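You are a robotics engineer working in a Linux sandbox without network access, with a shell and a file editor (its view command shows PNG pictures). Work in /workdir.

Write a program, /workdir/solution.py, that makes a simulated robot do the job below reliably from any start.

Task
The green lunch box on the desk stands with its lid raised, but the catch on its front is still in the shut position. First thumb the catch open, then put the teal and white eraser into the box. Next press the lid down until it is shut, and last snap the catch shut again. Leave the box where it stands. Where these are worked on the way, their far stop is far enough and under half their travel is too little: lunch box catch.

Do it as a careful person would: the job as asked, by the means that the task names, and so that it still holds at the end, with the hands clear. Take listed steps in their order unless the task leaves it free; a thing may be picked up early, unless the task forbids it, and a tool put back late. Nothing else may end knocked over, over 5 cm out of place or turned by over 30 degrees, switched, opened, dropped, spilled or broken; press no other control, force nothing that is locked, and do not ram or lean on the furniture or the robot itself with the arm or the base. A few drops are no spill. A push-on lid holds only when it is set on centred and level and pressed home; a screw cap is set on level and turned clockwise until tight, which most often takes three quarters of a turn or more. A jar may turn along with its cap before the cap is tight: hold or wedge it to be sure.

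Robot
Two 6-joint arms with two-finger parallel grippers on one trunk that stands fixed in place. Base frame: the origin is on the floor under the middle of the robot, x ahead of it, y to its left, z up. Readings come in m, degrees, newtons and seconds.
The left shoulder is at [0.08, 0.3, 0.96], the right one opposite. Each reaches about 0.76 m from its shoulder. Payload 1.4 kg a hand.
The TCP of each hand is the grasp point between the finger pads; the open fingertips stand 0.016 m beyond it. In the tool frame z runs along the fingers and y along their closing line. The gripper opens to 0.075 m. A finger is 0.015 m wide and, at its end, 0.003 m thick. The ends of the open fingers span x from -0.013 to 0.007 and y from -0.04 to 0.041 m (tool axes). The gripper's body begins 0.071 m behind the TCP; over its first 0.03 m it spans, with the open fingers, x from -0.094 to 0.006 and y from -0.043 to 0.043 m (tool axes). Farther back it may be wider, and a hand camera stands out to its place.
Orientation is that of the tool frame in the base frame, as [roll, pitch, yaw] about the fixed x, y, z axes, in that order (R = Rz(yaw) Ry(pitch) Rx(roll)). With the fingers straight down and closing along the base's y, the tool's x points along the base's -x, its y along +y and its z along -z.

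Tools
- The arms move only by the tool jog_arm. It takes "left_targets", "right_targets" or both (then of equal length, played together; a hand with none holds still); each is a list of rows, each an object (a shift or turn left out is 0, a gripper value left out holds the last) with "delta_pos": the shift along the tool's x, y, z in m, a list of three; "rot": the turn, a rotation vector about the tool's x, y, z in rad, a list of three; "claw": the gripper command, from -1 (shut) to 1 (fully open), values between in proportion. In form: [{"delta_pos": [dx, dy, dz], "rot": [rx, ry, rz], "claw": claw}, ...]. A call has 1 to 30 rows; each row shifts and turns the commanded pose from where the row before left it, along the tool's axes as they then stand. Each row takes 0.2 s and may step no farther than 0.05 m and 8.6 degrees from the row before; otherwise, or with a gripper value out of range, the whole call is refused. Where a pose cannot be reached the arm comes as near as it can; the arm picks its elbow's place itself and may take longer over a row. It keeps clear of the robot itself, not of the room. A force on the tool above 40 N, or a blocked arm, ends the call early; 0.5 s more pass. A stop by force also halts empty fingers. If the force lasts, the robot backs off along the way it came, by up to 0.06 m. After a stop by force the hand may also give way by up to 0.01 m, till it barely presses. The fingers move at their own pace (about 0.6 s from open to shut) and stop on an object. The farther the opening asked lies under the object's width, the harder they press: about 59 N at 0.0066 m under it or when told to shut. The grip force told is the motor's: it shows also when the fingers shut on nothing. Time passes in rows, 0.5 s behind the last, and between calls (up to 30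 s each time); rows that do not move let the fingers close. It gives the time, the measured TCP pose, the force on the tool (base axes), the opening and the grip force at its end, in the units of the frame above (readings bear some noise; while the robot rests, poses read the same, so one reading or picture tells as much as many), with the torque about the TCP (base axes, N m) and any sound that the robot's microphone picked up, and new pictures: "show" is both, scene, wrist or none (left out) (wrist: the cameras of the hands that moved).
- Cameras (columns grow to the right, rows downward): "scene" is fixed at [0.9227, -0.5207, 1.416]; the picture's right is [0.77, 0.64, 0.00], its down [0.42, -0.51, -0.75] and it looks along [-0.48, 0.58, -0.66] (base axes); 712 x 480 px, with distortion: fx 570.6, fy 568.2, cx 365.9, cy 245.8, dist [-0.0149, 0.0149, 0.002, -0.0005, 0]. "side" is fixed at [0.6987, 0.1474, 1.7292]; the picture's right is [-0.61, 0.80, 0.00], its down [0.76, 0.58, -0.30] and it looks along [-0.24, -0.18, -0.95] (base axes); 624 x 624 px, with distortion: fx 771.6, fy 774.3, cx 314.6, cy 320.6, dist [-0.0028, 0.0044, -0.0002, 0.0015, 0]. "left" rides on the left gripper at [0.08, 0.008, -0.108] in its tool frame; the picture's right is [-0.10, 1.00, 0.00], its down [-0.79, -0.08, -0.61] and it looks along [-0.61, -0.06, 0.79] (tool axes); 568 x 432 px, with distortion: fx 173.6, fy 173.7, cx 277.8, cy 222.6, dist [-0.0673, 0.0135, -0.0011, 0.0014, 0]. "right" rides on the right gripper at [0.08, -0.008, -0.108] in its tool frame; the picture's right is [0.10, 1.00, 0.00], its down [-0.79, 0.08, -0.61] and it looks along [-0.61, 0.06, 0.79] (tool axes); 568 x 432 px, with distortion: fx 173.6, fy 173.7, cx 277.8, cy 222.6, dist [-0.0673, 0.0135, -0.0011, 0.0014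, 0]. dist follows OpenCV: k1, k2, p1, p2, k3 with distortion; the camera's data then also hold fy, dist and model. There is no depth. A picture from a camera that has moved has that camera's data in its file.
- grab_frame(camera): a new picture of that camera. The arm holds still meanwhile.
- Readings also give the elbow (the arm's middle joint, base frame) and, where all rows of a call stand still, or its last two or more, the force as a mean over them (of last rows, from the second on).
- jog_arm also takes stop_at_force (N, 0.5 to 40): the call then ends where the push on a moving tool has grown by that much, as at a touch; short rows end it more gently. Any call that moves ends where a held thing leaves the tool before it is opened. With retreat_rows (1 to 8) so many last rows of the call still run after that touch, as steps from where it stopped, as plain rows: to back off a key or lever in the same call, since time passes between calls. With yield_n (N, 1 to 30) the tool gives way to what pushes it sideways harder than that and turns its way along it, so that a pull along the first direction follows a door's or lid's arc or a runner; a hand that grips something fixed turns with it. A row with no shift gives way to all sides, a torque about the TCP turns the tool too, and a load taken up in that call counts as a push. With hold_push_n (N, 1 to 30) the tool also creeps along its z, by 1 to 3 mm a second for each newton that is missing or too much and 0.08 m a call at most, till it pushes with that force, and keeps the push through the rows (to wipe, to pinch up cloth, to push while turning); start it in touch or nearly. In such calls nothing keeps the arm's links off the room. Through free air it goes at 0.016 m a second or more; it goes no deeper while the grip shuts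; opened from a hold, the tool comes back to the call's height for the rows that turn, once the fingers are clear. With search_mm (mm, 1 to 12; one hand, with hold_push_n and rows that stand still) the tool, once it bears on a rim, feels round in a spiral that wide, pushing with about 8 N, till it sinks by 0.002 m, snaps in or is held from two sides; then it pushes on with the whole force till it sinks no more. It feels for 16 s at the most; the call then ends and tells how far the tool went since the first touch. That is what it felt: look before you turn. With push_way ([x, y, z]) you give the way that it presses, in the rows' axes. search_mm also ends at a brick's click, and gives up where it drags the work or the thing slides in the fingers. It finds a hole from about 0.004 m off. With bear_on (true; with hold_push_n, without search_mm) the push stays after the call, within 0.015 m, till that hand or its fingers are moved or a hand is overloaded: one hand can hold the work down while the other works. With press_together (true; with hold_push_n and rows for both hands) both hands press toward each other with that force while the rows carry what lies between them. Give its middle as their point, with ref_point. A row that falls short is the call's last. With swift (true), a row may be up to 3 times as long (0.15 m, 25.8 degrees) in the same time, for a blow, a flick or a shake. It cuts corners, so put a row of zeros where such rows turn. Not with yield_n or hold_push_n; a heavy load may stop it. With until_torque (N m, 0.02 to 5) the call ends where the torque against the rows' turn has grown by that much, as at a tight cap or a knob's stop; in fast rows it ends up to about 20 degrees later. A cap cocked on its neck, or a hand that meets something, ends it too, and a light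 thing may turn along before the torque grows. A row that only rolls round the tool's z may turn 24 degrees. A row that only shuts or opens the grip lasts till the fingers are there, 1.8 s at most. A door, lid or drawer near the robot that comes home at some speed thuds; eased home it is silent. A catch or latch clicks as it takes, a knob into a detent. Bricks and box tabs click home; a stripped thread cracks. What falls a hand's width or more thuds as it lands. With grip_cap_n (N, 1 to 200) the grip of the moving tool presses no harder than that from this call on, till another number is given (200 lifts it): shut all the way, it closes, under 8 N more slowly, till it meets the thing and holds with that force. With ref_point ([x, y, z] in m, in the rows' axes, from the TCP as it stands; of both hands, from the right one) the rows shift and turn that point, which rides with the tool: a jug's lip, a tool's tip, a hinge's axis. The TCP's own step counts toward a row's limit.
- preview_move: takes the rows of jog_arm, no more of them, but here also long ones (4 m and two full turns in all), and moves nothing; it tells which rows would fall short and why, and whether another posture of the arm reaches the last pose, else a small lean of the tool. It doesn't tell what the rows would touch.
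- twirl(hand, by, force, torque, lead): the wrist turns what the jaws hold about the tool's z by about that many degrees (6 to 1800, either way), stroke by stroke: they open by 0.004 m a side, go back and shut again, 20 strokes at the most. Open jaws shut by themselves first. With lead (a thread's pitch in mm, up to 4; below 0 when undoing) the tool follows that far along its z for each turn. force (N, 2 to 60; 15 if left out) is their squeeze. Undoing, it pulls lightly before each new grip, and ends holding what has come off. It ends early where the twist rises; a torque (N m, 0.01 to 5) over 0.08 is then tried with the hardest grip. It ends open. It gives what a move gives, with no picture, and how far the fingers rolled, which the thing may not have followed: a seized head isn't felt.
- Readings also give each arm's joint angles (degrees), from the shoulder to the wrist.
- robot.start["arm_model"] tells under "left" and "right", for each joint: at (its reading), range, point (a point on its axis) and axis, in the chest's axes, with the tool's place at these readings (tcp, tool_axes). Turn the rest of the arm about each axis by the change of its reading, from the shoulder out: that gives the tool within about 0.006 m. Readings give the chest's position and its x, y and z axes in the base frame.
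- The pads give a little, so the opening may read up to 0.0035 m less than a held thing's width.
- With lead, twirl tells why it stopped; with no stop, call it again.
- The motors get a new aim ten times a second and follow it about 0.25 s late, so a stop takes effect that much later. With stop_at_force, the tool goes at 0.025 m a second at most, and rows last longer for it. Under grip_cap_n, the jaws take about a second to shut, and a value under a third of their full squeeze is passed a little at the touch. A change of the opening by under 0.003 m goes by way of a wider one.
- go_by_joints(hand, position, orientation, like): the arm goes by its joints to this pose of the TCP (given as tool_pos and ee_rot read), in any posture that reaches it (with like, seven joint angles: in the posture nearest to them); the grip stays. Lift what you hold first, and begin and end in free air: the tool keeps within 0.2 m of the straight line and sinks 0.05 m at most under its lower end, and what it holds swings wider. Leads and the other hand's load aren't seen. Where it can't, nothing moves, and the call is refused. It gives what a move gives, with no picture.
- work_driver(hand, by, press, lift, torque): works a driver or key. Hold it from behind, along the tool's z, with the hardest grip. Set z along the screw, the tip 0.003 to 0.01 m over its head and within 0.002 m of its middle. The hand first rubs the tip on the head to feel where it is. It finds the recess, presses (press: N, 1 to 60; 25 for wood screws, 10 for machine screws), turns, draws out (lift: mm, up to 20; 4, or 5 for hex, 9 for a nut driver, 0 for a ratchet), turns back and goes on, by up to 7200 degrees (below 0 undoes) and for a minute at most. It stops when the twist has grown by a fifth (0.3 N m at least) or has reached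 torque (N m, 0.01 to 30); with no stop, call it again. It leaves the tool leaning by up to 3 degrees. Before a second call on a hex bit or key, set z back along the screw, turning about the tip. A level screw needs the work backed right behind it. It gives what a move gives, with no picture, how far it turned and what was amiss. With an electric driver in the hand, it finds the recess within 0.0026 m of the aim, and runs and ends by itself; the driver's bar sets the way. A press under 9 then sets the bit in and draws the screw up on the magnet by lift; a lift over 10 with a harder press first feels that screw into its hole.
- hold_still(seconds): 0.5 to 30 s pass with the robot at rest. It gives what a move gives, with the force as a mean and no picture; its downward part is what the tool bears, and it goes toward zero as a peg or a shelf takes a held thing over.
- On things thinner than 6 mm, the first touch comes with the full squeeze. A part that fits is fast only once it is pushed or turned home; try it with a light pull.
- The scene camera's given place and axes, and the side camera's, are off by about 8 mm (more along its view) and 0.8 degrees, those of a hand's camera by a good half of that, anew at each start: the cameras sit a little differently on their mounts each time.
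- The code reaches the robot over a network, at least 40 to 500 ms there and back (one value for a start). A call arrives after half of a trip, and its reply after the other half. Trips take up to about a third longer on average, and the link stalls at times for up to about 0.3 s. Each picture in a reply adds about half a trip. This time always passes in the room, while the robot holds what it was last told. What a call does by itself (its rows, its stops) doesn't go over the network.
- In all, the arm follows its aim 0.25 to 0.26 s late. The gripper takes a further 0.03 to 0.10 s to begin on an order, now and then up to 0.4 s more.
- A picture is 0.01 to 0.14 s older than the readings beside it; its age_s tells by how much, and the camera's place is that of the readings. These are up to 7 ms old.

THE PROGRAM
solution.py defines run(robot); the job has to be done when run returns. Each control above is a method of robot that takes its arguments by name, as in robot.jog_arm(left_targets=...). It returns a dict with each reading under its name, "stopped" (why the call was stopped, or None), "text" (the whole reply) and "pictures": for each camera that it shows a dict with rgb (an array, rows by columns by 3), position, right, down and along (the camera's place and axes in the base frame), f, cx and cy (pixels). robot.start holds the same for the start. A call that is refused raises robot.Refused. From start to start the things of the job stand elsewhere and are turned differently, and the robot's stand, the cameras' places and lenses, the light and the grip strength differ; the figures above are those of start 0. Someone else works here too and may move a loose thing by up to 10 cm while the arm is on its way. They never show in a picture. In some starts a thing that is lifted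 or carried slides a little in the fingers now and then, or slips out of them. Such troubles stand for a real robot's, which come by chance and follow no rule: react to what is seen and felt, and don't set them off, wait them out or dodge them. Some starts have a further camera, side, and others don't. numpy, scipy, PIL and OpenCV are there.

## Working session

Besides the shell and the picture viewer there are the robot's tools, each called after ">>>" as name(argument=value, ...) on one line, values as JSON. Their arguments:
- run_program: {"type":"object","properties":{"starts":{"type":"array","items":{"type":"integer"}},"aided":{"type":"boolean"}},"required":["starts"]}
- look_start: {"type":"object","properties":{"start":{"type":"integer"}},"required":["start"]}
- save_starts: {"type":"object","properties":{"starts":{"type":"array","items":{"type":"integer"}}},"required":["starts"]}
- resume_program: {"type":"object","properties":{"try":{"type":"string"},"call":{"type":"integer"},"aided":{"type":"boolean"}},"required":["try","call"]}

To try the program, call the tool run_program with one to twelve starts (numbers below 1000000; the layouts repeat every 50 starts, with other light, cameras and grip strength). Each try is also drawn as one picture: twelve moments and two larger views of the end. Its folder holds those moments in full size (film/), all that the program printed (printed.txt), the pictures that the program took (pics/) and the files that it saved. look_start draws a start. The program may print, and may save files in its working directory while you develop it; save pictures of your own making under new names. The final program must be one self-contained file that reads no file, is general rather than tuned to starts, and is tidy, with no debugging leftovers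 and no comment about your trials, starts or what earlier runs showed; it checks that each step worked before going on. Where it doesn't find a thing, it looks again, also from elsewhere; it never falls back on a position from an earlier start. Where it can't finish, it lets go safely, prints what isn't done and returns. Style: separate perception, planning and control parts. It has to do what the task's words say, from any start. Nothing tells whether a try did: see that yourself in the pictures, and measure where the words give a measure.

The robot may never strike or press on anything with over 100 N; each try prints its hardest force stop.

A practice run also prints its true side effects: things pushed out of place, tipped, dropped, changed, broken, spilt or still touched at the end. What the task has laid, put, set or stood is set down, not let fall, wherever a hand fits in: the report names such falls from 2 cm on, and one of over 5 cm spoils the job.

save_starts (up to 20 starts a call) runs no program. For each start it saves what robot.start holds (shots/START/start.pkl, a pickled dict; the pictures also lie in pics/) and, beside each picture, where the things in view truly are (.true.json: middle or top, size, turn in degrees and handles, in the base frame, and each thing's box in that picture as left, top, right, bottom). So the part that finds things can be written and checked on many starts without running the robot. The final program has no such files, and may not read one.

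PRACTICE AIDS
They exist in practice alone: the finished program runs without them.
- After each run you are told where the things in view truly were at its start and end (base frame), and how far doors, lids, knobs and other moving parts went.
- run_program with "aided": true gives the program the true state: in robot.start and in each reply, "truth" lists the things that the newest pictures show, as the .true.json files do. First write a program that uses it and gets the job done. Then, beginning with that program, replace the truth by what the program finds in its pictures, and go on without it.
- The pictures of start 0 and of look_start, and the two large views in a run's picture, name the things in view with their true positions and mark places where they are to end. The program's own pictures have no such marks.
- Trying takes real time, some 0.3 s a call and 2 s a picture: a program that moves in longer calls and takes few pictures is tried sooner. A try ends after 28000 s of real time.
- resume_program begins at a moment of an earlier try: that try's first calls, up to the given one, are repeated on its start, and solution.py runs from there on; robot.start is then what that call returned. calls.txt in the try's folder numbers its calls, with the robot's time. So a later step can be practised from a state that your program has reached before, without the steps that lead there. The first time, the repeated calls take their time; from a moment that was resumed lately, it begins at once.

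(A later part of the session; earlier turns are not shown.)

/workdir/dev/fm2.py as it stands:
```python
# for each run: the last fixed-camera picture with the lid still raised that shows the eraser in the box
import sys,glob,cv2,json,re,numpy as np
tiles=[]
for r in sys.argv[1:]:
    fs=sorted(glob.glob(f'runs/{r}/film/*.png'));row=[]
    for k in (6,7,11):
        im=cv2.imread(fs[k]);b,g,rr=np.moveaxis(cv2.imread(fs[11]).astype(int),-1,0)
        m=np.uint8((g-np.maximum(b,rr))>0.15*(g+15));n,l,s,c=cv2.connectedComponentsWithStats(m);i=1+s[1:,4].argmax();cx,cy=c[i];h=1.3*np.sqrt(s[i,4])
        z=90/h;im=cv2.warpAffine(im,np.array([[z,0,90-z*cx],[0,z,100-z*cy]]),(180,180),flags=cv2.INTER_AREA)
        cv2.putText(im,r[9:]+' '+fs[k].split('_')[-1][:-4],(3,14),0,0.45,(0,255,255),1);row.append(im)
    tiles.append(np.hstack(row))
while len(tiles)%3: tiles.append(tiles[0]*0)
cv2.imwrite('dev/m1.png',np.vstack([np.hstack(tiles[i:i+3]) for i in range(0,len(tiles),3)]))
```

View /workdir/dev/m2.png

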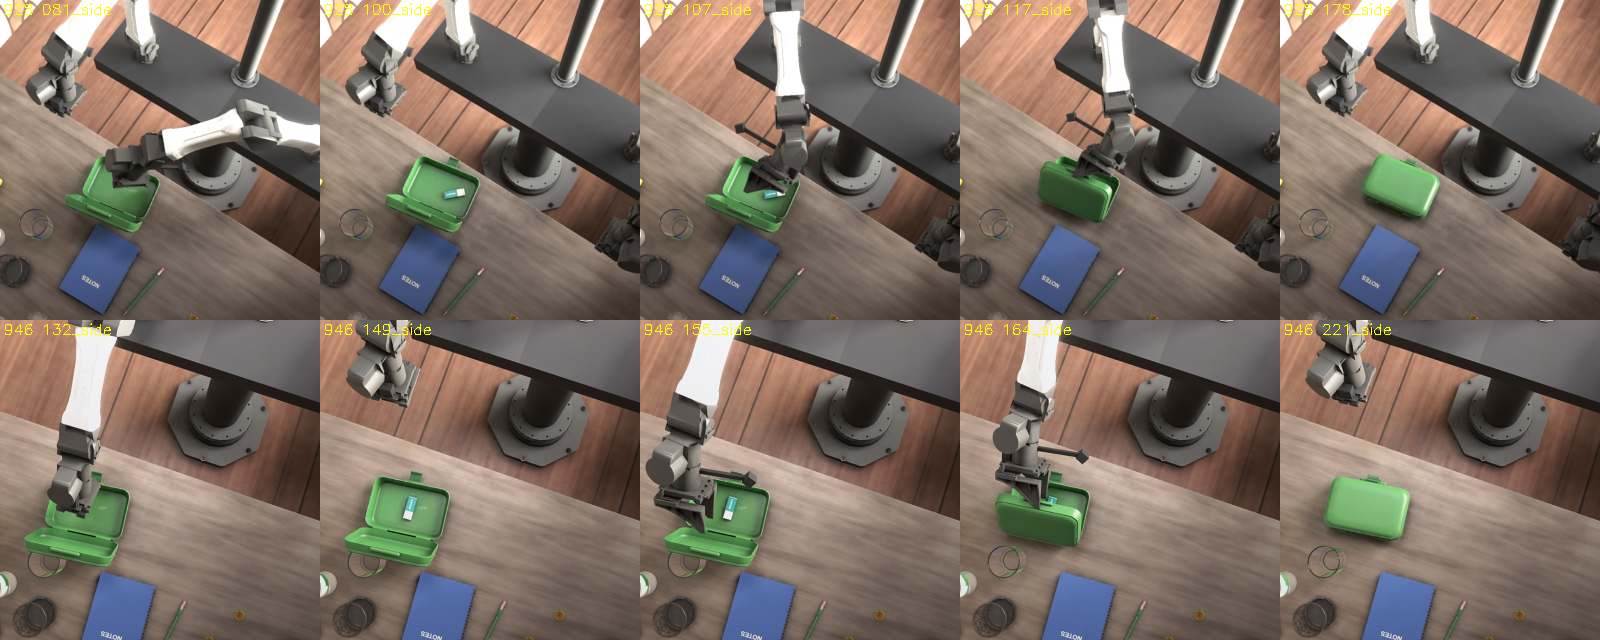

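>>> run_program(starts=[951,957,961,965,969,974,977,983,987,991,994,998])

```text
start 951: the program ran to its end; ended at 256 s after 156 calls; force stops 0; side effects: none; picture: runs/069_start951/film.png
truly, at the start (base frame, m): lunch box catch middle [0.441, -0.05, 0.807], turned to 0.0 degrees (shut 0.0, open 80.0); eraser middle [0.429, 0.154, 0.766], turned -130.0 degrees; lunch box middle [0.519, -0.05, 0.781], turned -90.0 degrees; lunch box lid middle [0.593, -0.05, 0.881], turned to 75.0 degrees (shut 0.0, open 105.0); front wheel middle [0.676, 0.42, 0.766], turned to 0.0 degrees (shut 0.0, open 360.0); toy car middle [0.669, 0.44, 0.773], turned -70.0 degrees; coin middle [0.7, 0.3, 0.761], turned -90.0 degrees; rear wheel middle [0.662, 0.46, 0.766], turned to 0.0 degrees (shut 0.0, open 360.0); tumbler middle [0.73, -0.22, 0.806], turned -90.0 degrees; sponge middle [0.72, -0.46, 0.778]; pencil middle [0.729, 0.14, 0.764], turned -8.0 degrees; coin middle [0.78, 0.3, 0.761], turned -90.0 degrees; letter block middle [0.779, 0.4, 0.777], turned -102.0 degrees; coin middle [0.79, 0.245, 0.761], turned -90.0 degrees; water bottle middle [0.83, -0.32, 0.866], turned -90.0 degrees; lid middle [0.83, -0.32, 0.97], turned -90.0 degrees
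truly, at the end (base frame, m): lunch box catch middle [0.443, -0.054, 0.807], turned to 0.0 degrees (shut 0.0, open 80.0); lunch box middle [0.521, -0.054, 0.781], turned -90.0 degrees; lunch box lid middle [0.518, -0.054, 0.827], turned to -0.0 degrees (shut 0.0, open 105.0); toy car middle [0.669, 0.44, 0.773], turned -70.0 degrees; rear wheel middle [0.662, 0.46, 0.766], turned to 0.0 degrees (shut 0.0, open 360.0); front wheel middle [0.676, 0.42, 0.766], turned to 0.0 degrees (shut 0.0, open 360.0); coin middle [0.7, 0.3, 0.761], turned -90.0 degrees; sponge middle [0.72, -0.46, 0.778]; tumbler middle [0.73, -0.22, 0.806], turned -90.0 degrees
truly, parts that move: lunch box catch turns from 0 (shut) to 80 (open) degrees: 0 at the start, 0 to 80 on the way, 0 at the end; lunch box lid turns from 0 (shut) to 105 (open) degrees: 75 at the start, -0 to 105 on the way, -0 at the end; front wheel turns from 0 (shut) to 360 (open) degrees: 0 at the start, 0 to 0 on the way, 0 at the end; rear wheel turns from 0 (shut) to 360 (open) degrees: 0 at the start, 0 to 0 on the way, 0 at the end
Done: the eraser is in the lunch box, and lid and catch are shut.

start 957: the program ran to its end; ended at 244 s after 152 calls; force stops 0; side effects: none; picture: runs/069_start957/film.png
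truly, at the start (base frame, m): lunch box catch middle [0.461, -0.05, 0.807], turned to 0.0 degrees (shut 0.0, open 80.0); eraser middle [0.42, 0.077, 0.766], turned 145.0 degrees; lunch box middle [0.539, -0.05, 0.781], turned -90.0 degrees; lunch box lid middle [0.613, -0.05, 0.881], turned to 75.0 degrees (shut 0.0, open 105.0); coin middle [0.65, 0.3, 0.761], turned -90.0 degrees; tumbler middle [0.68, -0.22, 0.806], turned -90.0 degrees; sponge middle [0.67, -0.46, 0.778]; front wheel middle [0.696, 0.42, 0.766], turned to 0.0 degrees (shut 0.0, open 360.0); toy car middle [0.689, 0.44, 0.773], turned -70.0 degrees; rear wheel middle [0.682, 0.46, 0.766], turned to 0.0 degrees (shut 0.0, open 360.0); coin middle [0.73, 0.3, 0.761], turned -90.0 degrees; coin middle [0.74, 0.245, 0.761], turned -90.0 degrees; water bottle middle [0.78, -0.32, 0.866], turned -90.0 degrees; lid middle [0.78, -0.32, 0.97], turned -90.0 degrees; pencil middle [0.749, 0.14, 0.764], turned -8.0 degrees; letter block middle [0.799, 0.4, 0.777], turned -102.0 degrees
truly, at the end (base frame, m): lunch box catch middle [0.461, -0.051, 0.807], turned to 0.0 degrees (shut 0.0, open 80.0); lunch box middle [0.539, -0.051, 0.781], turned -90.0 degrees; lunch box lid middle [0.536, -0.051, 0.827], turned to -0.0 degrees (shut 0.0, open 105.0); coin middle [0.65, 0.3, 0.761], turned -90.0 degrees; sponge middle [0.67, -0.46, 0.778]; toy car middle [0.689, 0.44, 0.773], turned -70.0 degrees; rear wheel middle [0.682, 0.46, 0.766], turned to 0.0 degrees (shut 0.0, open 360.0); tumbler middle [0.68, -0.22, 0.806], turned -90.0 degrees; front wheel middle [0.696, 0.42, 0.766], turned to 0.0 degrees (shut 0.0, open 360.0); coin middle [0.73, 0.3, 0.761], turned -90.0 degrees
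truly, parts that move: lunch box catch turns from 0 (shut) to 80 (open) degrees: 0 at the start, 0 to 80 on the way, 0 at the end; lunch box lid turns from 0 (shut) to 105 (open) degrees: 75 at the start, -0 to 105 on the way, -0 at the end; front wheel turns from 0 (shut) to 360 (open) degrees: 0 at the start, 0 to 0 on the way, 0 at the end; rear wheel turns from 0 (shut) to 360 (open) degrees: 0 at the start, 0 to 0 on the way, 0 at the end; right hutch drawer slides from 0 (shut) to 150 (open) mm: 0 at the start, 0 to 0 on the way, 0 at the end
Done: the eraser is in the lunch box, and lid and catch are shut.

start 961: the program ran to its end; ended at 264 s after 152 calls; force stops 0; side effects: none; picture: runs/069_start961/film.png
truly, at the start (base frame, m): lunch box catch middle [0.493, -0.216, 0.807], turned to 0.0 degrees (shut 0.0, open 80.0); eraser middle [0.567, 0.143, 0.766], turned -171.0 degrees; lunch box middle [0.571, -0.215, 0.781], turned -90.0 degrees; lunch box lid middle [0.645, -0.214, 0.881], turned to 75.0 degrees (shut 0.0, open 105.0); rear wheel middle [0.743, 0.317, 0.766], turned to 0.0 degrees (shut 0.0, open 360.0); toy car middle [0.75, 0.297, 0.773], turned -70.0 degrees; front wheel middle [0.757, 0.277, 0.766], turned to 0.0 degrees (shut 0.0, open 360.0); coin middle [0.75, 0.2, 0.761], turned -90.0 degrees; tumbler middle [0.78, -0.32, 0.806], turned -90.0 degrees
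truly, at the end (base frame, m): lunch box catch middle [0.493, -0.216, 0.807], turned to 0.0 degrees (shut 0.0, open 80.0); lunch box middle [0.571, -0.215, 0.781], turned -90.0 degrees; lunch box lid middle [0.568, -0.215, 0.827], turned to -0.0 degrees (shut 0.0, open 105.0); rear wheel middle [0.743, 0.317, 0.766], turned to 0.0 degrees (shut 0.0, open 360.0)
truly, parts that move: lunch box catch turns from 0 (shut) to 80 (open) degrees: 0 at the start, 0 to 80 on the way, 0 at the end; lunch box lid turns from 0 (shut) to 105 (open) degrees: 75 at the start, -0 to 105 on the way, -0 at the end; rear wheel turns from 0 (shut) to 360 (open) degrees: 0 at the start, 0 to 0 on the way, 0 at the end; front wheel turns from 0 (shut) to 360 (open) degrees: 0 at the start, 0 to 0 on the way, 0 at the end
Done: the eraser is in the lunch box, and lid and catch are shut.

start 965: the program ran to its end; ended at 235 s after 151 calls; force stops 0; side effects: none; picture: runs/069_start965/film.png
truly, at the start (base frame, m): lunch box catch middle [0.448, -0.145, 0.807], turned to 0.0 degrees (shut 0.0, open 80.0); eraser middle [0.658, 0.154, 0.766], turned -133.0 degrees; lunch box middle [0.526, -0.14, 0.781], turned -87.0 degrees; lunch box lid middle [0.6, -0.136, 0.881], turned to 75.0 degrees (shut 0.0, open 105.0); toy car middle [0.691, 0.39, 0.773], turned -70.0 degrees; rear wheel middle [0.684, 0.41, 0.766], turned to 0.0 degrees (shut 0.0, open 360.0); front wheel middle [0.698, 0.37, 0.766], turned to 0.0 degrees (shut 0.0, open 360.0); coin middle [0.75, 0.25, 0.761], turned -90.0 degrees; tumbler middle [0.78, -0.27, 0.806], turned -90.0 degrees; letter block middle [0.801, 0.35, 0.777], turned -102.0 degrees; pencil middle [0.751, 0.09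, 0.764], turned -8.0 degrees; sponge middle [0.77, -0.51, 0.778]
truly, at the end (base frame, m): lunch box catch middle [0.446, -0.147, 0.807], turned to 0.0 degrees (shut 0.0, open 80.0); lunch box middle [0.525, -0.143, 0.781], turned -87.0 degrees; lunch box lid middle [0.522, -0.143, 0.827], turned to -0.0 degrees (shut 0.0, open 105.0); rear wheel middle [0.684, 0.41, 0.766], turned to 0.0 degrees (shut 0.0, open 360.0); toy car middle [0.691, 0.39, 0.773], turned -70.0 degrees; front wheel middle [0.698, 0.37, 0.766], turned to 0.0 degrees (shut 0.0, open 360.0)
truly, parts that move: lunch box catch turns from 0 (shut) to 80 (open) degrees: 0 at the start, 0 to 80 on the way, 0 at the end; lunch box lid turns from 0 (shut) to 105 (open) degrees: 75 at the start, -0 to 105 on the way, -0 at the end; rear wheel turns from 0 (shut) to 360 (open) degrees: 0 at the start, 0 to 0 on the way, 0 at the end; front wheel turns from 0 (shut) to 360 (open) degrees: 0 at the start, 0 to 0 on the way, 0 at the end
Done: the eraser is in the lunch box, and lid and catch are shut.

start 969: the program ran to its end; ended at 258 s after 154 calls; force stops 0; side effects: none; picture: runs/069_start969/film.png
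truly, at the start (base frame, m): lunch box catch middle [0.425, -0.1, 0.807], turned to 0.0 degrees (shut 0.0, open 80.0); eraser middle [0.454, 0.123, 0.766], turned -116.0 degrees; lunch box middle [0.502, -0.085, 0.781], turned -79.0 degrees; lunch box lid middle [0.574, -0.071, 0.881], turned to 75.0 degrees (shut 0.0, open 105.0); coin middle [0.65, 0.25, 0.761], turned -90.0 degrees; tumbler middle [0.68, -0.27, 0.806], turned -90.0 degrees; toy car middle [0.688, 0.39, 0.773], turned -70.0 degrees; rear wheel middle [0.681, 0.41, 0.766], turned to 0.0 degrees (shut 0.0, open 360.0); front wheel middle [0.695, 0.37, 0.766], turned to 0.0 degrees (shut 0.0, open 360.0); coin middle [0.73, 0.25, 0.761], turned -90.0 degrees; sponge middle [0.67, -0.51, 0.778]; coin middle [0.74, 0.195, 0.761], turned -90.0 degrees; water bottle middle [0.78, -0.37, 0.866], turned -90.0 degrees; letter block middle [0.798, 0.35, 0.777], turned -102.0 degrees; pencil middle [0.748, 0.09, 0.764], turned -8.0 degrees; pen pot middle [0.82, -0.25, 0.809], turned -90.0 degrees
truly, at the end (base frame, m): lunch box catch middle [0.425, -0.099, 0.807], turned to 0.0 degrees (shut 0.0, open 80.0); lunch box middle [0.502, -0.085, 0.781], turned -79.0 degrees; lunch box lid middle [0.5, -0.085, 0.827], turned to -0.0 degrees (shut 0.0, open 105.0); coin middle [0.65, 0.25, 0.761], turned -90.0 degrees; toy car middle [0.688, 0.39, 0.773], turned -70.0 degrees; tumbler middle [0.68, -0.27, 0.806], turned -90.0 degrees; sponge middle [0.67, -0.51, 0.778]
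truly, parts that move: lunch box catch turns from 0 (shut) to 80 (open) degrees: 0 at the start, 0 to 80 on the way, 0 at the end; lunch box lid turns from 0 (shut) to 105 (open) degrees: 75 at the start, -0 to 105 on the way, -0 at the end; rear wheel turns from 0 (shut) to 360 (open) degrees: 0 at the start, 0 to 0 on the way, 0 at the end; front wheel turns from 0 (shut) to 360 (open) degrees: 0 at the start, 0 to 0 on the way, 0 at the end; right hutch drawer slides from 0 (shut) to 150 (open) mm: 0 at the start, 0 to 0 on the way, 0 at the end; radio volume knob turns from 0 (shut) to 270 (open) degrees: 0 at the start, 0 to 0 on the way, 0 at the end
Done: the eraser is in the lunch box, and lid and catch are shut.

start 974: the program ran to its end; ended at 216 s after 148 calls; force stops 0; side effects: none; picture: runs/069_start974/film.png
truly, at the start (base frame, m): lunch box catch middle [0.382, -0.131, 0.807], turned to 0.0 degrees (shut 0.0, open 80.0); eraser middle [0.526, 0.101, 0.766], turned -46.0 degrees; lunch box middle [0.459, -0.146, 0.781], turned -101.0 degrees; lunch box lid middle [0.531, -0.16, 0.881], turned to 75.0 degrees (shut 0.0, open 105.0); toy car middle [0.657, 0.39, 0.773], turned -70.0 degrees; rear wheel middle [0.65, 0.41, 0.766], turned to 0.0 degrees (shut 0.0, open 360.0); front wheel middle [0.664, 0.37, 0.766], turned to 0.0 degrees (shut 0.0, open 360.0); coin middle [0.7, 0.25, 0.761], turned -90.0 degrees; letter block middle [0.767, 0.35, 0.777], turned -102.0 degrees; pencil middle [0.717, 0.09, 0.764], turned -8.0 degrees; coin middle [0.78, 0.25, 0.761], turned -90.0 degrees; coin middle [0.79, 0.195, 0.761], turned -90.0 degrees; tumbler middle [0.73, -0.27, 0.806], turned -90.0 degrees; baseball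 cap middle [0.749, 0.537, 0.811], turned -65.0 degrees
truly, at the end (base frame, m): lunch box catch middle [0.381, -0.131, 0.807], turned to 0.0 degrees (shut 0.0, open 80.0); lunch box middle [0.458, -0.146, 0.781], turned -101.0 degrees; lunch box lid middle [0.455, -0.146, 0.827], turned to -0.0 degrees (shut 0.0, open 105.0); rear wheel middle [0.65, 0.41, 0.766], turned to 0.0 degrees (shut 0.0, open 360.0); toy car middle [0.657, 0.39, 0.773], turned -70.0 degrees; front wheel middle [0.664, 0.37, 0.766], turned to 0.0 degrees (shut 0.0, open 360.0); coin middle [0.7, 0.25, 0.761], turned -90.0 degrees; tumbler middle [0.73, -0.27, 0.806], turned -90.0 degrees; sponge middle [0.72, -0.51, 0.778]
truly, parts that move: lunch box catch turns from 0 (shut) to 80 (open) degrees: 0 at the start, 0 to 80 on the way, 0 at the end; lunch box lid turns from 0 (shut) to 105 (open) degrees: 75 at the start, -0 to 105 on the way, -0 at the end; rear wheel turns from 0 (shut) to 360 (open) degrees: 0 at the start, 0 to 0 on the way, 0 at the end; front wheel turns from 0 (shut) to 360 (open) degrees: 0 at the start, 0 to 0 on the way, 0 at the end
Done: the eraser is in the lunch box, and lid and catch are shut.

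start 977: the program ran to its end; ended at 231 s after 155 calls; force stops 0; side effects: none; picture: runs/069_start977/film.png
truly, at the start (base frame, m): lunch box catch middle [0.49, -0.128, 0.807], turned to 0.0 degrees (shut 0.0, open 80.0); eraser middle [0.665, 0.042, 0.766], turned -109.0 degrees; lunch box middle [0.566, -0.148, 0.781], turned -105.0 degrees; lunch box lid middle [0.637, -0.167, 0.881], turned to 75.0 degrees (shut 0.0, open 105.0); rear wheel middle [0.743, 0.386, 0.766], turned to 0.0 degrees (shut 0.0, open 360.0); toy car middle [0.75, 0.366, 0.773], turned -70.0 degrees; coin middle [0.75, 0.25, 0.761], turned -90.0 degrees; front wheel middle [0.757, 0.346, 0.766], turned to 0.0 degrees (shut 0.0, open 360.0); tumbler middle [0.78, -0.27, 0.806], turned -90.0 degrees; sponge middle [0.77, -0.51, 0.778]
truly, at the end (base frame, m): lunch box catch middle [0.49, -0.128, 0.807], turned to 0.0 degrees (shut 0.0, open 80.0); lunch box middle [0.566, -0.148, 0.781], turned -105.0 degrees; lunch box lid middle [0.563, -0.147, 0.827], turned to -0.0 degrees (shut 0.0, open 105.0); toy car middle [0.75, 0.366, 0.773], turned -70.0 degrees
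truly, parts that move: lunch box catch turns from 0 (shut) to 80 (open) degrees: 0 at the start, 0 to 80 on the way, 0 at the end; lunch box lid turns from 0 (shut) to 105 (open) degrees: 75 at the start, -0 to 105 on the way, -0 at the end; rear wheel turns from 0 (shut) to 360 (open) degrees: 0 at the start, 0 to 0 on the way, 0 at the end; front wheel turns from 0 (shut) to 360 (open) degrees: 0 at the start, 0 to 0 on the way, 0 at the end
Done: the eraser is in the lunch box, and lid and catch are shut.

start 983: the program ran to its end; ended at 262 s after 148 calls; force stops 0; side effects: none; picture: runs/069_start983/film.png
truly, at the start (base frame, m): lunch box catch middle [0.516, -0.1, 0.807], turned to 0.0 degrees (shut 0.0, open 80.0); eraser middle [0.484, 0.089, 0.766], turned -174.0 degrees; lunch box middle [0.594, -0.1, 0.781], turned -90.0 degrees; lunch box lid middle [0.668, -0.1, 0.881], turned to 75.0 degrees (shut 0.0, open 105.0); coin middle [0.7, 0.25, 0.761], turned -90.0 degrees; tumbler middle [0.73, -0.27, 0.806], turned -90.0 degrees; toy car middle [0.744, 0.39, 0.773], turned -70.0 degrees; rear wheel middle [0.737, 0.41, 0.766], turned to 0.0 degrees (shut 0.0, open 360.0); front wheel middle [0.751, 0.37, 0.766], turned to 0.0 degrees (shut 0.0, open 360.0); sponge middle [0.72, -0.51, 0.778]; coin middle [0.78, 0.25, 0.761], turned -90.0 degrees; coin middle [0.79, 0.195, 0.761], turned -90.0 degrees; water bottle middle [0.83, -0.37, 0.866], turned -90.0 degrees; lid middle [0.83, -0.37, 0.97], turned -90.0 degrees
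truly, at the end (base frame, m): lunch box catch middle [0.515, -0.1, 0.807], turned to 0.0 degrees (shut 0.0, open 80.0); lunch box middle [0.593, -0.101, 0.781], turned -90.0 degrees; lunch box lid middle [0.59, -0.101, 0.827], turned to -0.0 degrees (shut 0.0, open 105.0); coin middle [0.7, 0.25, 0.761], turned -90.0 degrees; tumbler middle [0.73, -0.27, 0.806], turned -90.0 degrees; rear wheel middle [0.737, 0.41, 0.766], turned to 0.0 degrees (shut 0.0, open 360.0); toy car middle [0.744, 0.39, 0.773], turned -70.0 degrees; sponge middle [0.72, -0.51, 0.778]
truly, parts that move: lunch box catch turns from 0 (shut) to 80 (open) degrees: 0 at the start, 0 to 80 on the way, 0 at the end; lunch box lid turns from 0 (shut) to 105 (open) degrees: 75 at the start, -0 to 105 on the way, -0 at the end; rear wheel turns from 0 (shut) to 360 (open) degrees: 0 at the start, 0 to 0 on the way, 0 at the end; front wheel turns from 0 (shut) to 360 (open) degrees: 0 at the start, 0 to 0 on the way, 0 at the end; radio volume knob turns from 0 (shut) to 270 (open) degrees: 0 at the start, 0 to 0 on the way, 0 at the end; right hutch drawer slides from 0 (shut) to 150 (open) mm: 0 at the start, 0 to 0 on the way, 0 at the end
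Done: the eraser is in the lunch box, and lid and catch are shut.

start 987: the program ran to its end; ended at 256 s after 154 calls; force stops 0; side effects: none; picture: runs/069_start987/film.png
truly, at the start (base frame, m): lunch box catch middle [0.4, -0.026, 0.807], turned to 0.0 degrees (shut 0.0, open 80.0); eraser middle [0.546, 0.122, 0.766], turned 177.0 degrees; lunch box middle [0.478, -0.033, 0.781], turned -95.0 degrees; lunch box lid middle [0.551, -0.04, 0.881], turned to 75.0 degrees (shut 0.0, open 105.0); front wheel middle [0.655, 0.42, 0.766], turned to 0.0 degrees (shut 0.0, open 360.0); toy car middle [0.648, 0.44, 0.773], turned -70.0 degrees; rear wheel middle [0.641, 0.46, 0.766], turned to 0.0 degrees (shut 0.0, open 360.0); coin middle [0.7, 0.3, 0.761], turned -90.0 degrees; tumbler middle [0.73, -0.22, 0.806], turned -90.0 degrees; pencil middle [0.708, 0.14, 0.764], turned -8.0 degrees; sponge middle [0.72, -0.46, 0.778]; letter block middle [0.758, 0.4, 0.777], turned -102.0 degrees; coin middle [0.78, 0.3, 0.761], turned -90.0 degrees; coin middle [0.79, 0.245, 0.761], turned -90.0 degrees; water bottle middle [0.83, -0.32, 0.866], turned -90.0 degrees; lid middle [0.83, -0.32, 0.97], turned -90.0 degrees
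truly, at the end (base frame, m): lunch box catch middle [0.4, -0.027, 0.807], turned to 0.0 degrees (shut 0.0, open 80.0); lunch box middle [0.478, -0.034, 0.781], turned -95.0 degrees; lunch box lid middle [0.475, -0.034, 0.827], turned to -0.0 degrees (shut 0.0, open 105.0); toy car middle [0.648, 0.44, 0.773], turned -70.0 degrees; rear wheel middle [0.641, 0.46, 0.766], turned to 0.0 degrees (shut 0.0, open 360.0); front wheel middle [0.655, 0.42, 0.766], turned to 0.0 degrees (shut 0.0, open 360.0); coin middle [0.7, 0.3, 0.761], turned -90.0 degrees; sponge middle [0.72, -0.46, 0.778]; tumbler middle [0.73, -0.22, 0.806], turned -90.0 degrees; letter block middle [0.758, 0.4, 0.777], turned -102.0 degrees
truly, parts that move: lunch box catch turns from 0 (shut) to 80 (open) degrees: 0 at the start, 0 to 80 on the way, 0 at the end; lunch box lid turns from 0 (shut) to 105 (open) degrees: 75 at the start, -0 to 105 on the way, -0 at the end; front wheel turns from 0 (shut) to 360 (open) degrees: 0 at the start, 0 to 0 on the way, 0 at the end; rear wheel turns from 0 (shut) to 360 (open) degrees: 0 at the start, 0 to 0 on the way, 0 at the end
Done: the eraser is in the lunch box, and lid and catch are shut.

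start 991: the program ran to its end; ended at 236 s after 158 calls; force stops 0; side effects: none; picture: runs/069_start991/film.png
truly, at the start (base frame, m): lunch box catch middle [0.43, -0.159, 0.807], turned to 0.0 degrees (shut 0.0, open 80.0); eraser middle [0.684, 0.126, 0.766], turned 47.0 degrees; lunch box middle [0.508, -0.167, 0.781], turned -96.0 degrees; lunch box lid middle [0.581, -0.175, 0.881], turned to 75.0 degrees (shut 0.0, open 105.0); coin middle [0.7, 0.2, 0.761], turned -90.0 degrees; tumbler middle [0.73, -0.32, 0.806], turned -90.0 degrees; rear wheel middle [0.721, 0.36, 0.766], turned to 0.0 degrees (shut 0.0, open 360.0); toy car middle [0.728, 0.34, 0.773], turned -70.0 degrees; front wheel middle [0.735, 0.32, 0.766], turned to 0.0 degrees (shut 0.0, open 360.0); coin middle [0.78, 0.2, 0.761], turned -90.0 degrees; sponge middle [0.72, -0.56, 0.778]; coin middle [0.79, 0.145, 0.761], turned -90.0 degrees; water bottle middle [0.83, -0.42, 0.866], turned -90.0 degrees
truly, at the end (base frame, m): lunch box catch middle [0.43, -0.159, 0.807], turned to 0.0 degrees (shut 0.0, open 80.0); lunch box middle [0.508, -0.167, 0.781], turned -96.0 degrees; lunch box lid middle [0.505, -0.167, 0.827], turned to -0.0 degrees (shut 0.0, open 105.0); rear wheel middle [0.721, 0.36, 0.766], turned to 0.0 degrees (shut 0.0, open 360.0); tumbler middle [0.73, -0.32, 0.806], turned -90.0 degrees; toy car middle [0.728, 0.34, 0.773], turned -70.0 degrees; coin middle [0.7, 0.2, 0.761], turned -90.0 degrees; front wheel middle [0.735, 0.32, 0.766], turned to 0.0 degrees (shut 0.0, open 360.0)
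truly, parts that move: lunch box catch turns from 0 (shut) to 80 (open) degrees: 0 at the start, 0 to 80 on the way, 0 at the end; lunch box lid turns from 0 (shut) to 105 (open) degrees: 75 at the start, -0 to 105 on the way, -0 at the end; rear wheel turns from 0 (shut) to 360 (open) degrees: 0 at the start, 0 to 0 on the way, 0 at the end; front wheel turns from 0 (shut) to 360 (open) degrees: 0 at the start, 0 to 0 on the way, 0 at the end
Done: the eraser is in the lunch box, and lid and catch are shut.

start 994: the program ran to its end; ended at 226 s after 148 calls; force stops 0; side effects: none; picture: runs/069_start994/film.png
truly, at the start (base frame, m): lunch box catch middle [0.549, -0.219, 0.807], turned to 0.0 degrees (shut 0.0, open 80.0); eraser middle [0.526, 0.109, 0.766], turned -12.0 degrees; lunch box middle [0.627, -0.217, 0.781], turned -88.0 degrees; lunch box lid middle [0.701, -0.215, 0.881], turned to 75.0 degrees (shut 0.0, open 105.0); coin middle [0.75, 0.2, 0.761], turned -90.0 degrees; tumbler middle [0.78, -0.32, 0.806], turned -90.0 degrees; rear wheel middle [0.791, 0.36, 0.766], turned to 0.0 degrees (shut 0.0, open 360.0); toy car middle [0.798, 0.34, 0.773], turned -70.0 degrees; front wheel middle [0.805, 0.32, 0.766], turned to 0.0 degrees (shut 0.0, open 360.0)
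truly, at the end (base frame, m): lunch box catch middle [0.547, -0.218, 0.807], turned to 0.0 degrees (shut 0.0, open 80.0); lunch box middle [0.625, -0.217, 0.781], turned -89.0 degrees; lunch box lid middle [0.623, -0.217, 0.827], turned to -0.0 degrees (shut 0.0, open 105.0)
truly, parts that move: lunch box catch turns from 0 (shut) to 80 (open) degrees: 0 at the start, 0 to 80 on the way, 0 at the end; lunch box lid turns from 0 (shut) to 105 (open) degrees: 75 at the start, -0 to 105 on the way, -0 at the end; rear wheel turns from 0 (shut) to 360 (open) degrees: 0 at the start, 0 to 0 on the way, 0 at the end; front wheel turns from 0 (shut) to 360 (open) degrees: 0 at the start, 0 to 0 on the way, 0 at the end; right hutch drawer slides from 0 (shut) to 150 (open) mm: 0 at the start, 0 to 0 on the way, 0 at the end; radio tuning knob turns from 0 (shut) to 270 (open) degrees: 0 at the start, 0 to 0 on the way, 0 at the end; radio volume knob turns from 0 (shut) to 270 (open) degrees: 0 at the start, 0 to 0 on the way, 0 at the end
Done: the eraser is in the lunch box, and lid and catch are shut.

start 998: the program ran to its end; ended at 237 s after 147 calls; force stops 0; side effects: none; picture: runs/069_start998/film.png
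truly, at the start (base frame, m): lunch box catch middle [0.573, -0.039, 0.807], turned to 0.0 degrees (shut 0.0, open 80.0); eraser middle [0.569, 0.208, 0.766], turned 109.0 degrees; lunch box middle [0.65, -0.052, 0.781], turned -100.0 degrees; lunch box lid middle [0.723, -0.064, 0.881], turned to 75.0 degrees (shut 0.0, open 105.0); coin middle [0.75, 0.3, 0.761], turned -90.0 degrees; tumbler middle [0.78, -0.22, 0.806], turned -90.0 degrees; sponge middle [0.77, -0.46, 0.778]
truly, at the end (base frame, m): lunch box catch middle [0.572, -0.039, 0.807], turned to 0.0 degrees (shut 0.0, open 80.0); lunch box middle [0.649, -0.053, 0.781], turned -100.0 degrees; lunch box lid middle [0.647, -0.053, 0.827], turned to -0.0 degrees (shut 0.0, open 105.0)
truly, parts that move: lunch box catch turns from 0 (shut) to 80 (open) degrees: 0 at the start, 0 to 80 on the way, 0 at the end; lunch box lid turns from 0 (shut) to 105 (open) degrees: 75 at the start, -0 to 105 on the way, -0 at the end; front wheel turns from 0 (shut) to 360 (open) degrees: 0 at the start, 0 to 0 on the way, 0 at the end; rear wheel turns from 0 (shut) to 360 (open) degrees: 0 at the start, 0 to 0 on the way, 0 at the end; radio volume knob turns from 0 (shut) to 270 (open) degrees: 0 at the start, 0 to 0 on the way, 0 at the end; right hutch drawer slides from 0 (shut) to 150 (open) mm: 0 at the start, 0 to 0 on the way, 0 at the end; radio tuning knob turns from 0 (shut) to 270 (open) degrees: 0 at the start, 0 to 0 on the way, 0 at the end
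Done: the eraser is in the lunch box, and lid and catch are shut.
```

```bash
cd /workdir && python3 dev/fm2.py $(ls runs | grep ^069); cmp solution.py dev/solution_v7.py && cmp solution.py runs/069_start998/solution.py && echo "same as tested"; grep -n "^import\|^from\|  # \|print(" solution.py; cat runs/06[89]_*/printed.txt | sort | uniq -c
```

```text
same as tested
6:import contextlib
7:import functools
8:import itertools
9:from typing import NamedTuple
11:import cv2
12:import numpy as np
13:from scipy.ndimage import gaussian_filter1d, map_coordinates
14:from scipy.spatial.distance import cdist
15:from scipy.spatial.transform import Rotation
1529:                    print(f"Could not yet {name}: {trouble}.")
1552:    # Looking
1596:    # Getting about
1687:    # The catch
1705:            print(f"Leaving the catch early: {trouble}.")
1706:        # Straight up first: any other way out may hook the catch's lip and drag the box.
1771:    # The eraser
1852:    # The lid
1910:        print(f"Not done: {', '.join(name for name, _ in job.steps)} ({reason}).")
1916:        print("Done: the eraser is in the lunch box, and lid and catch are shut.")
     24 Done: the eraser is in the lunch box, and lid and catch are shut.
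```

View /workdir/dev/m1.png

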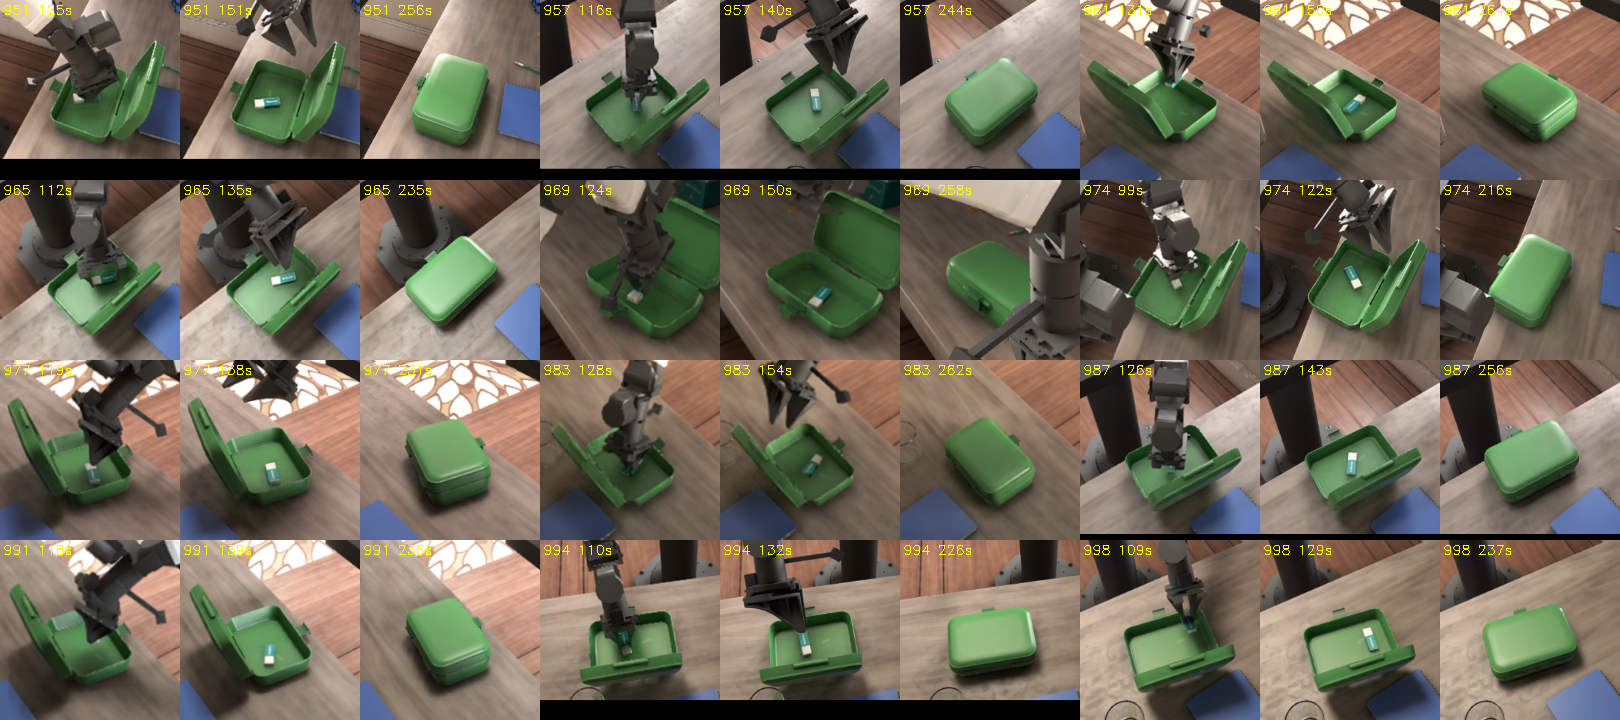

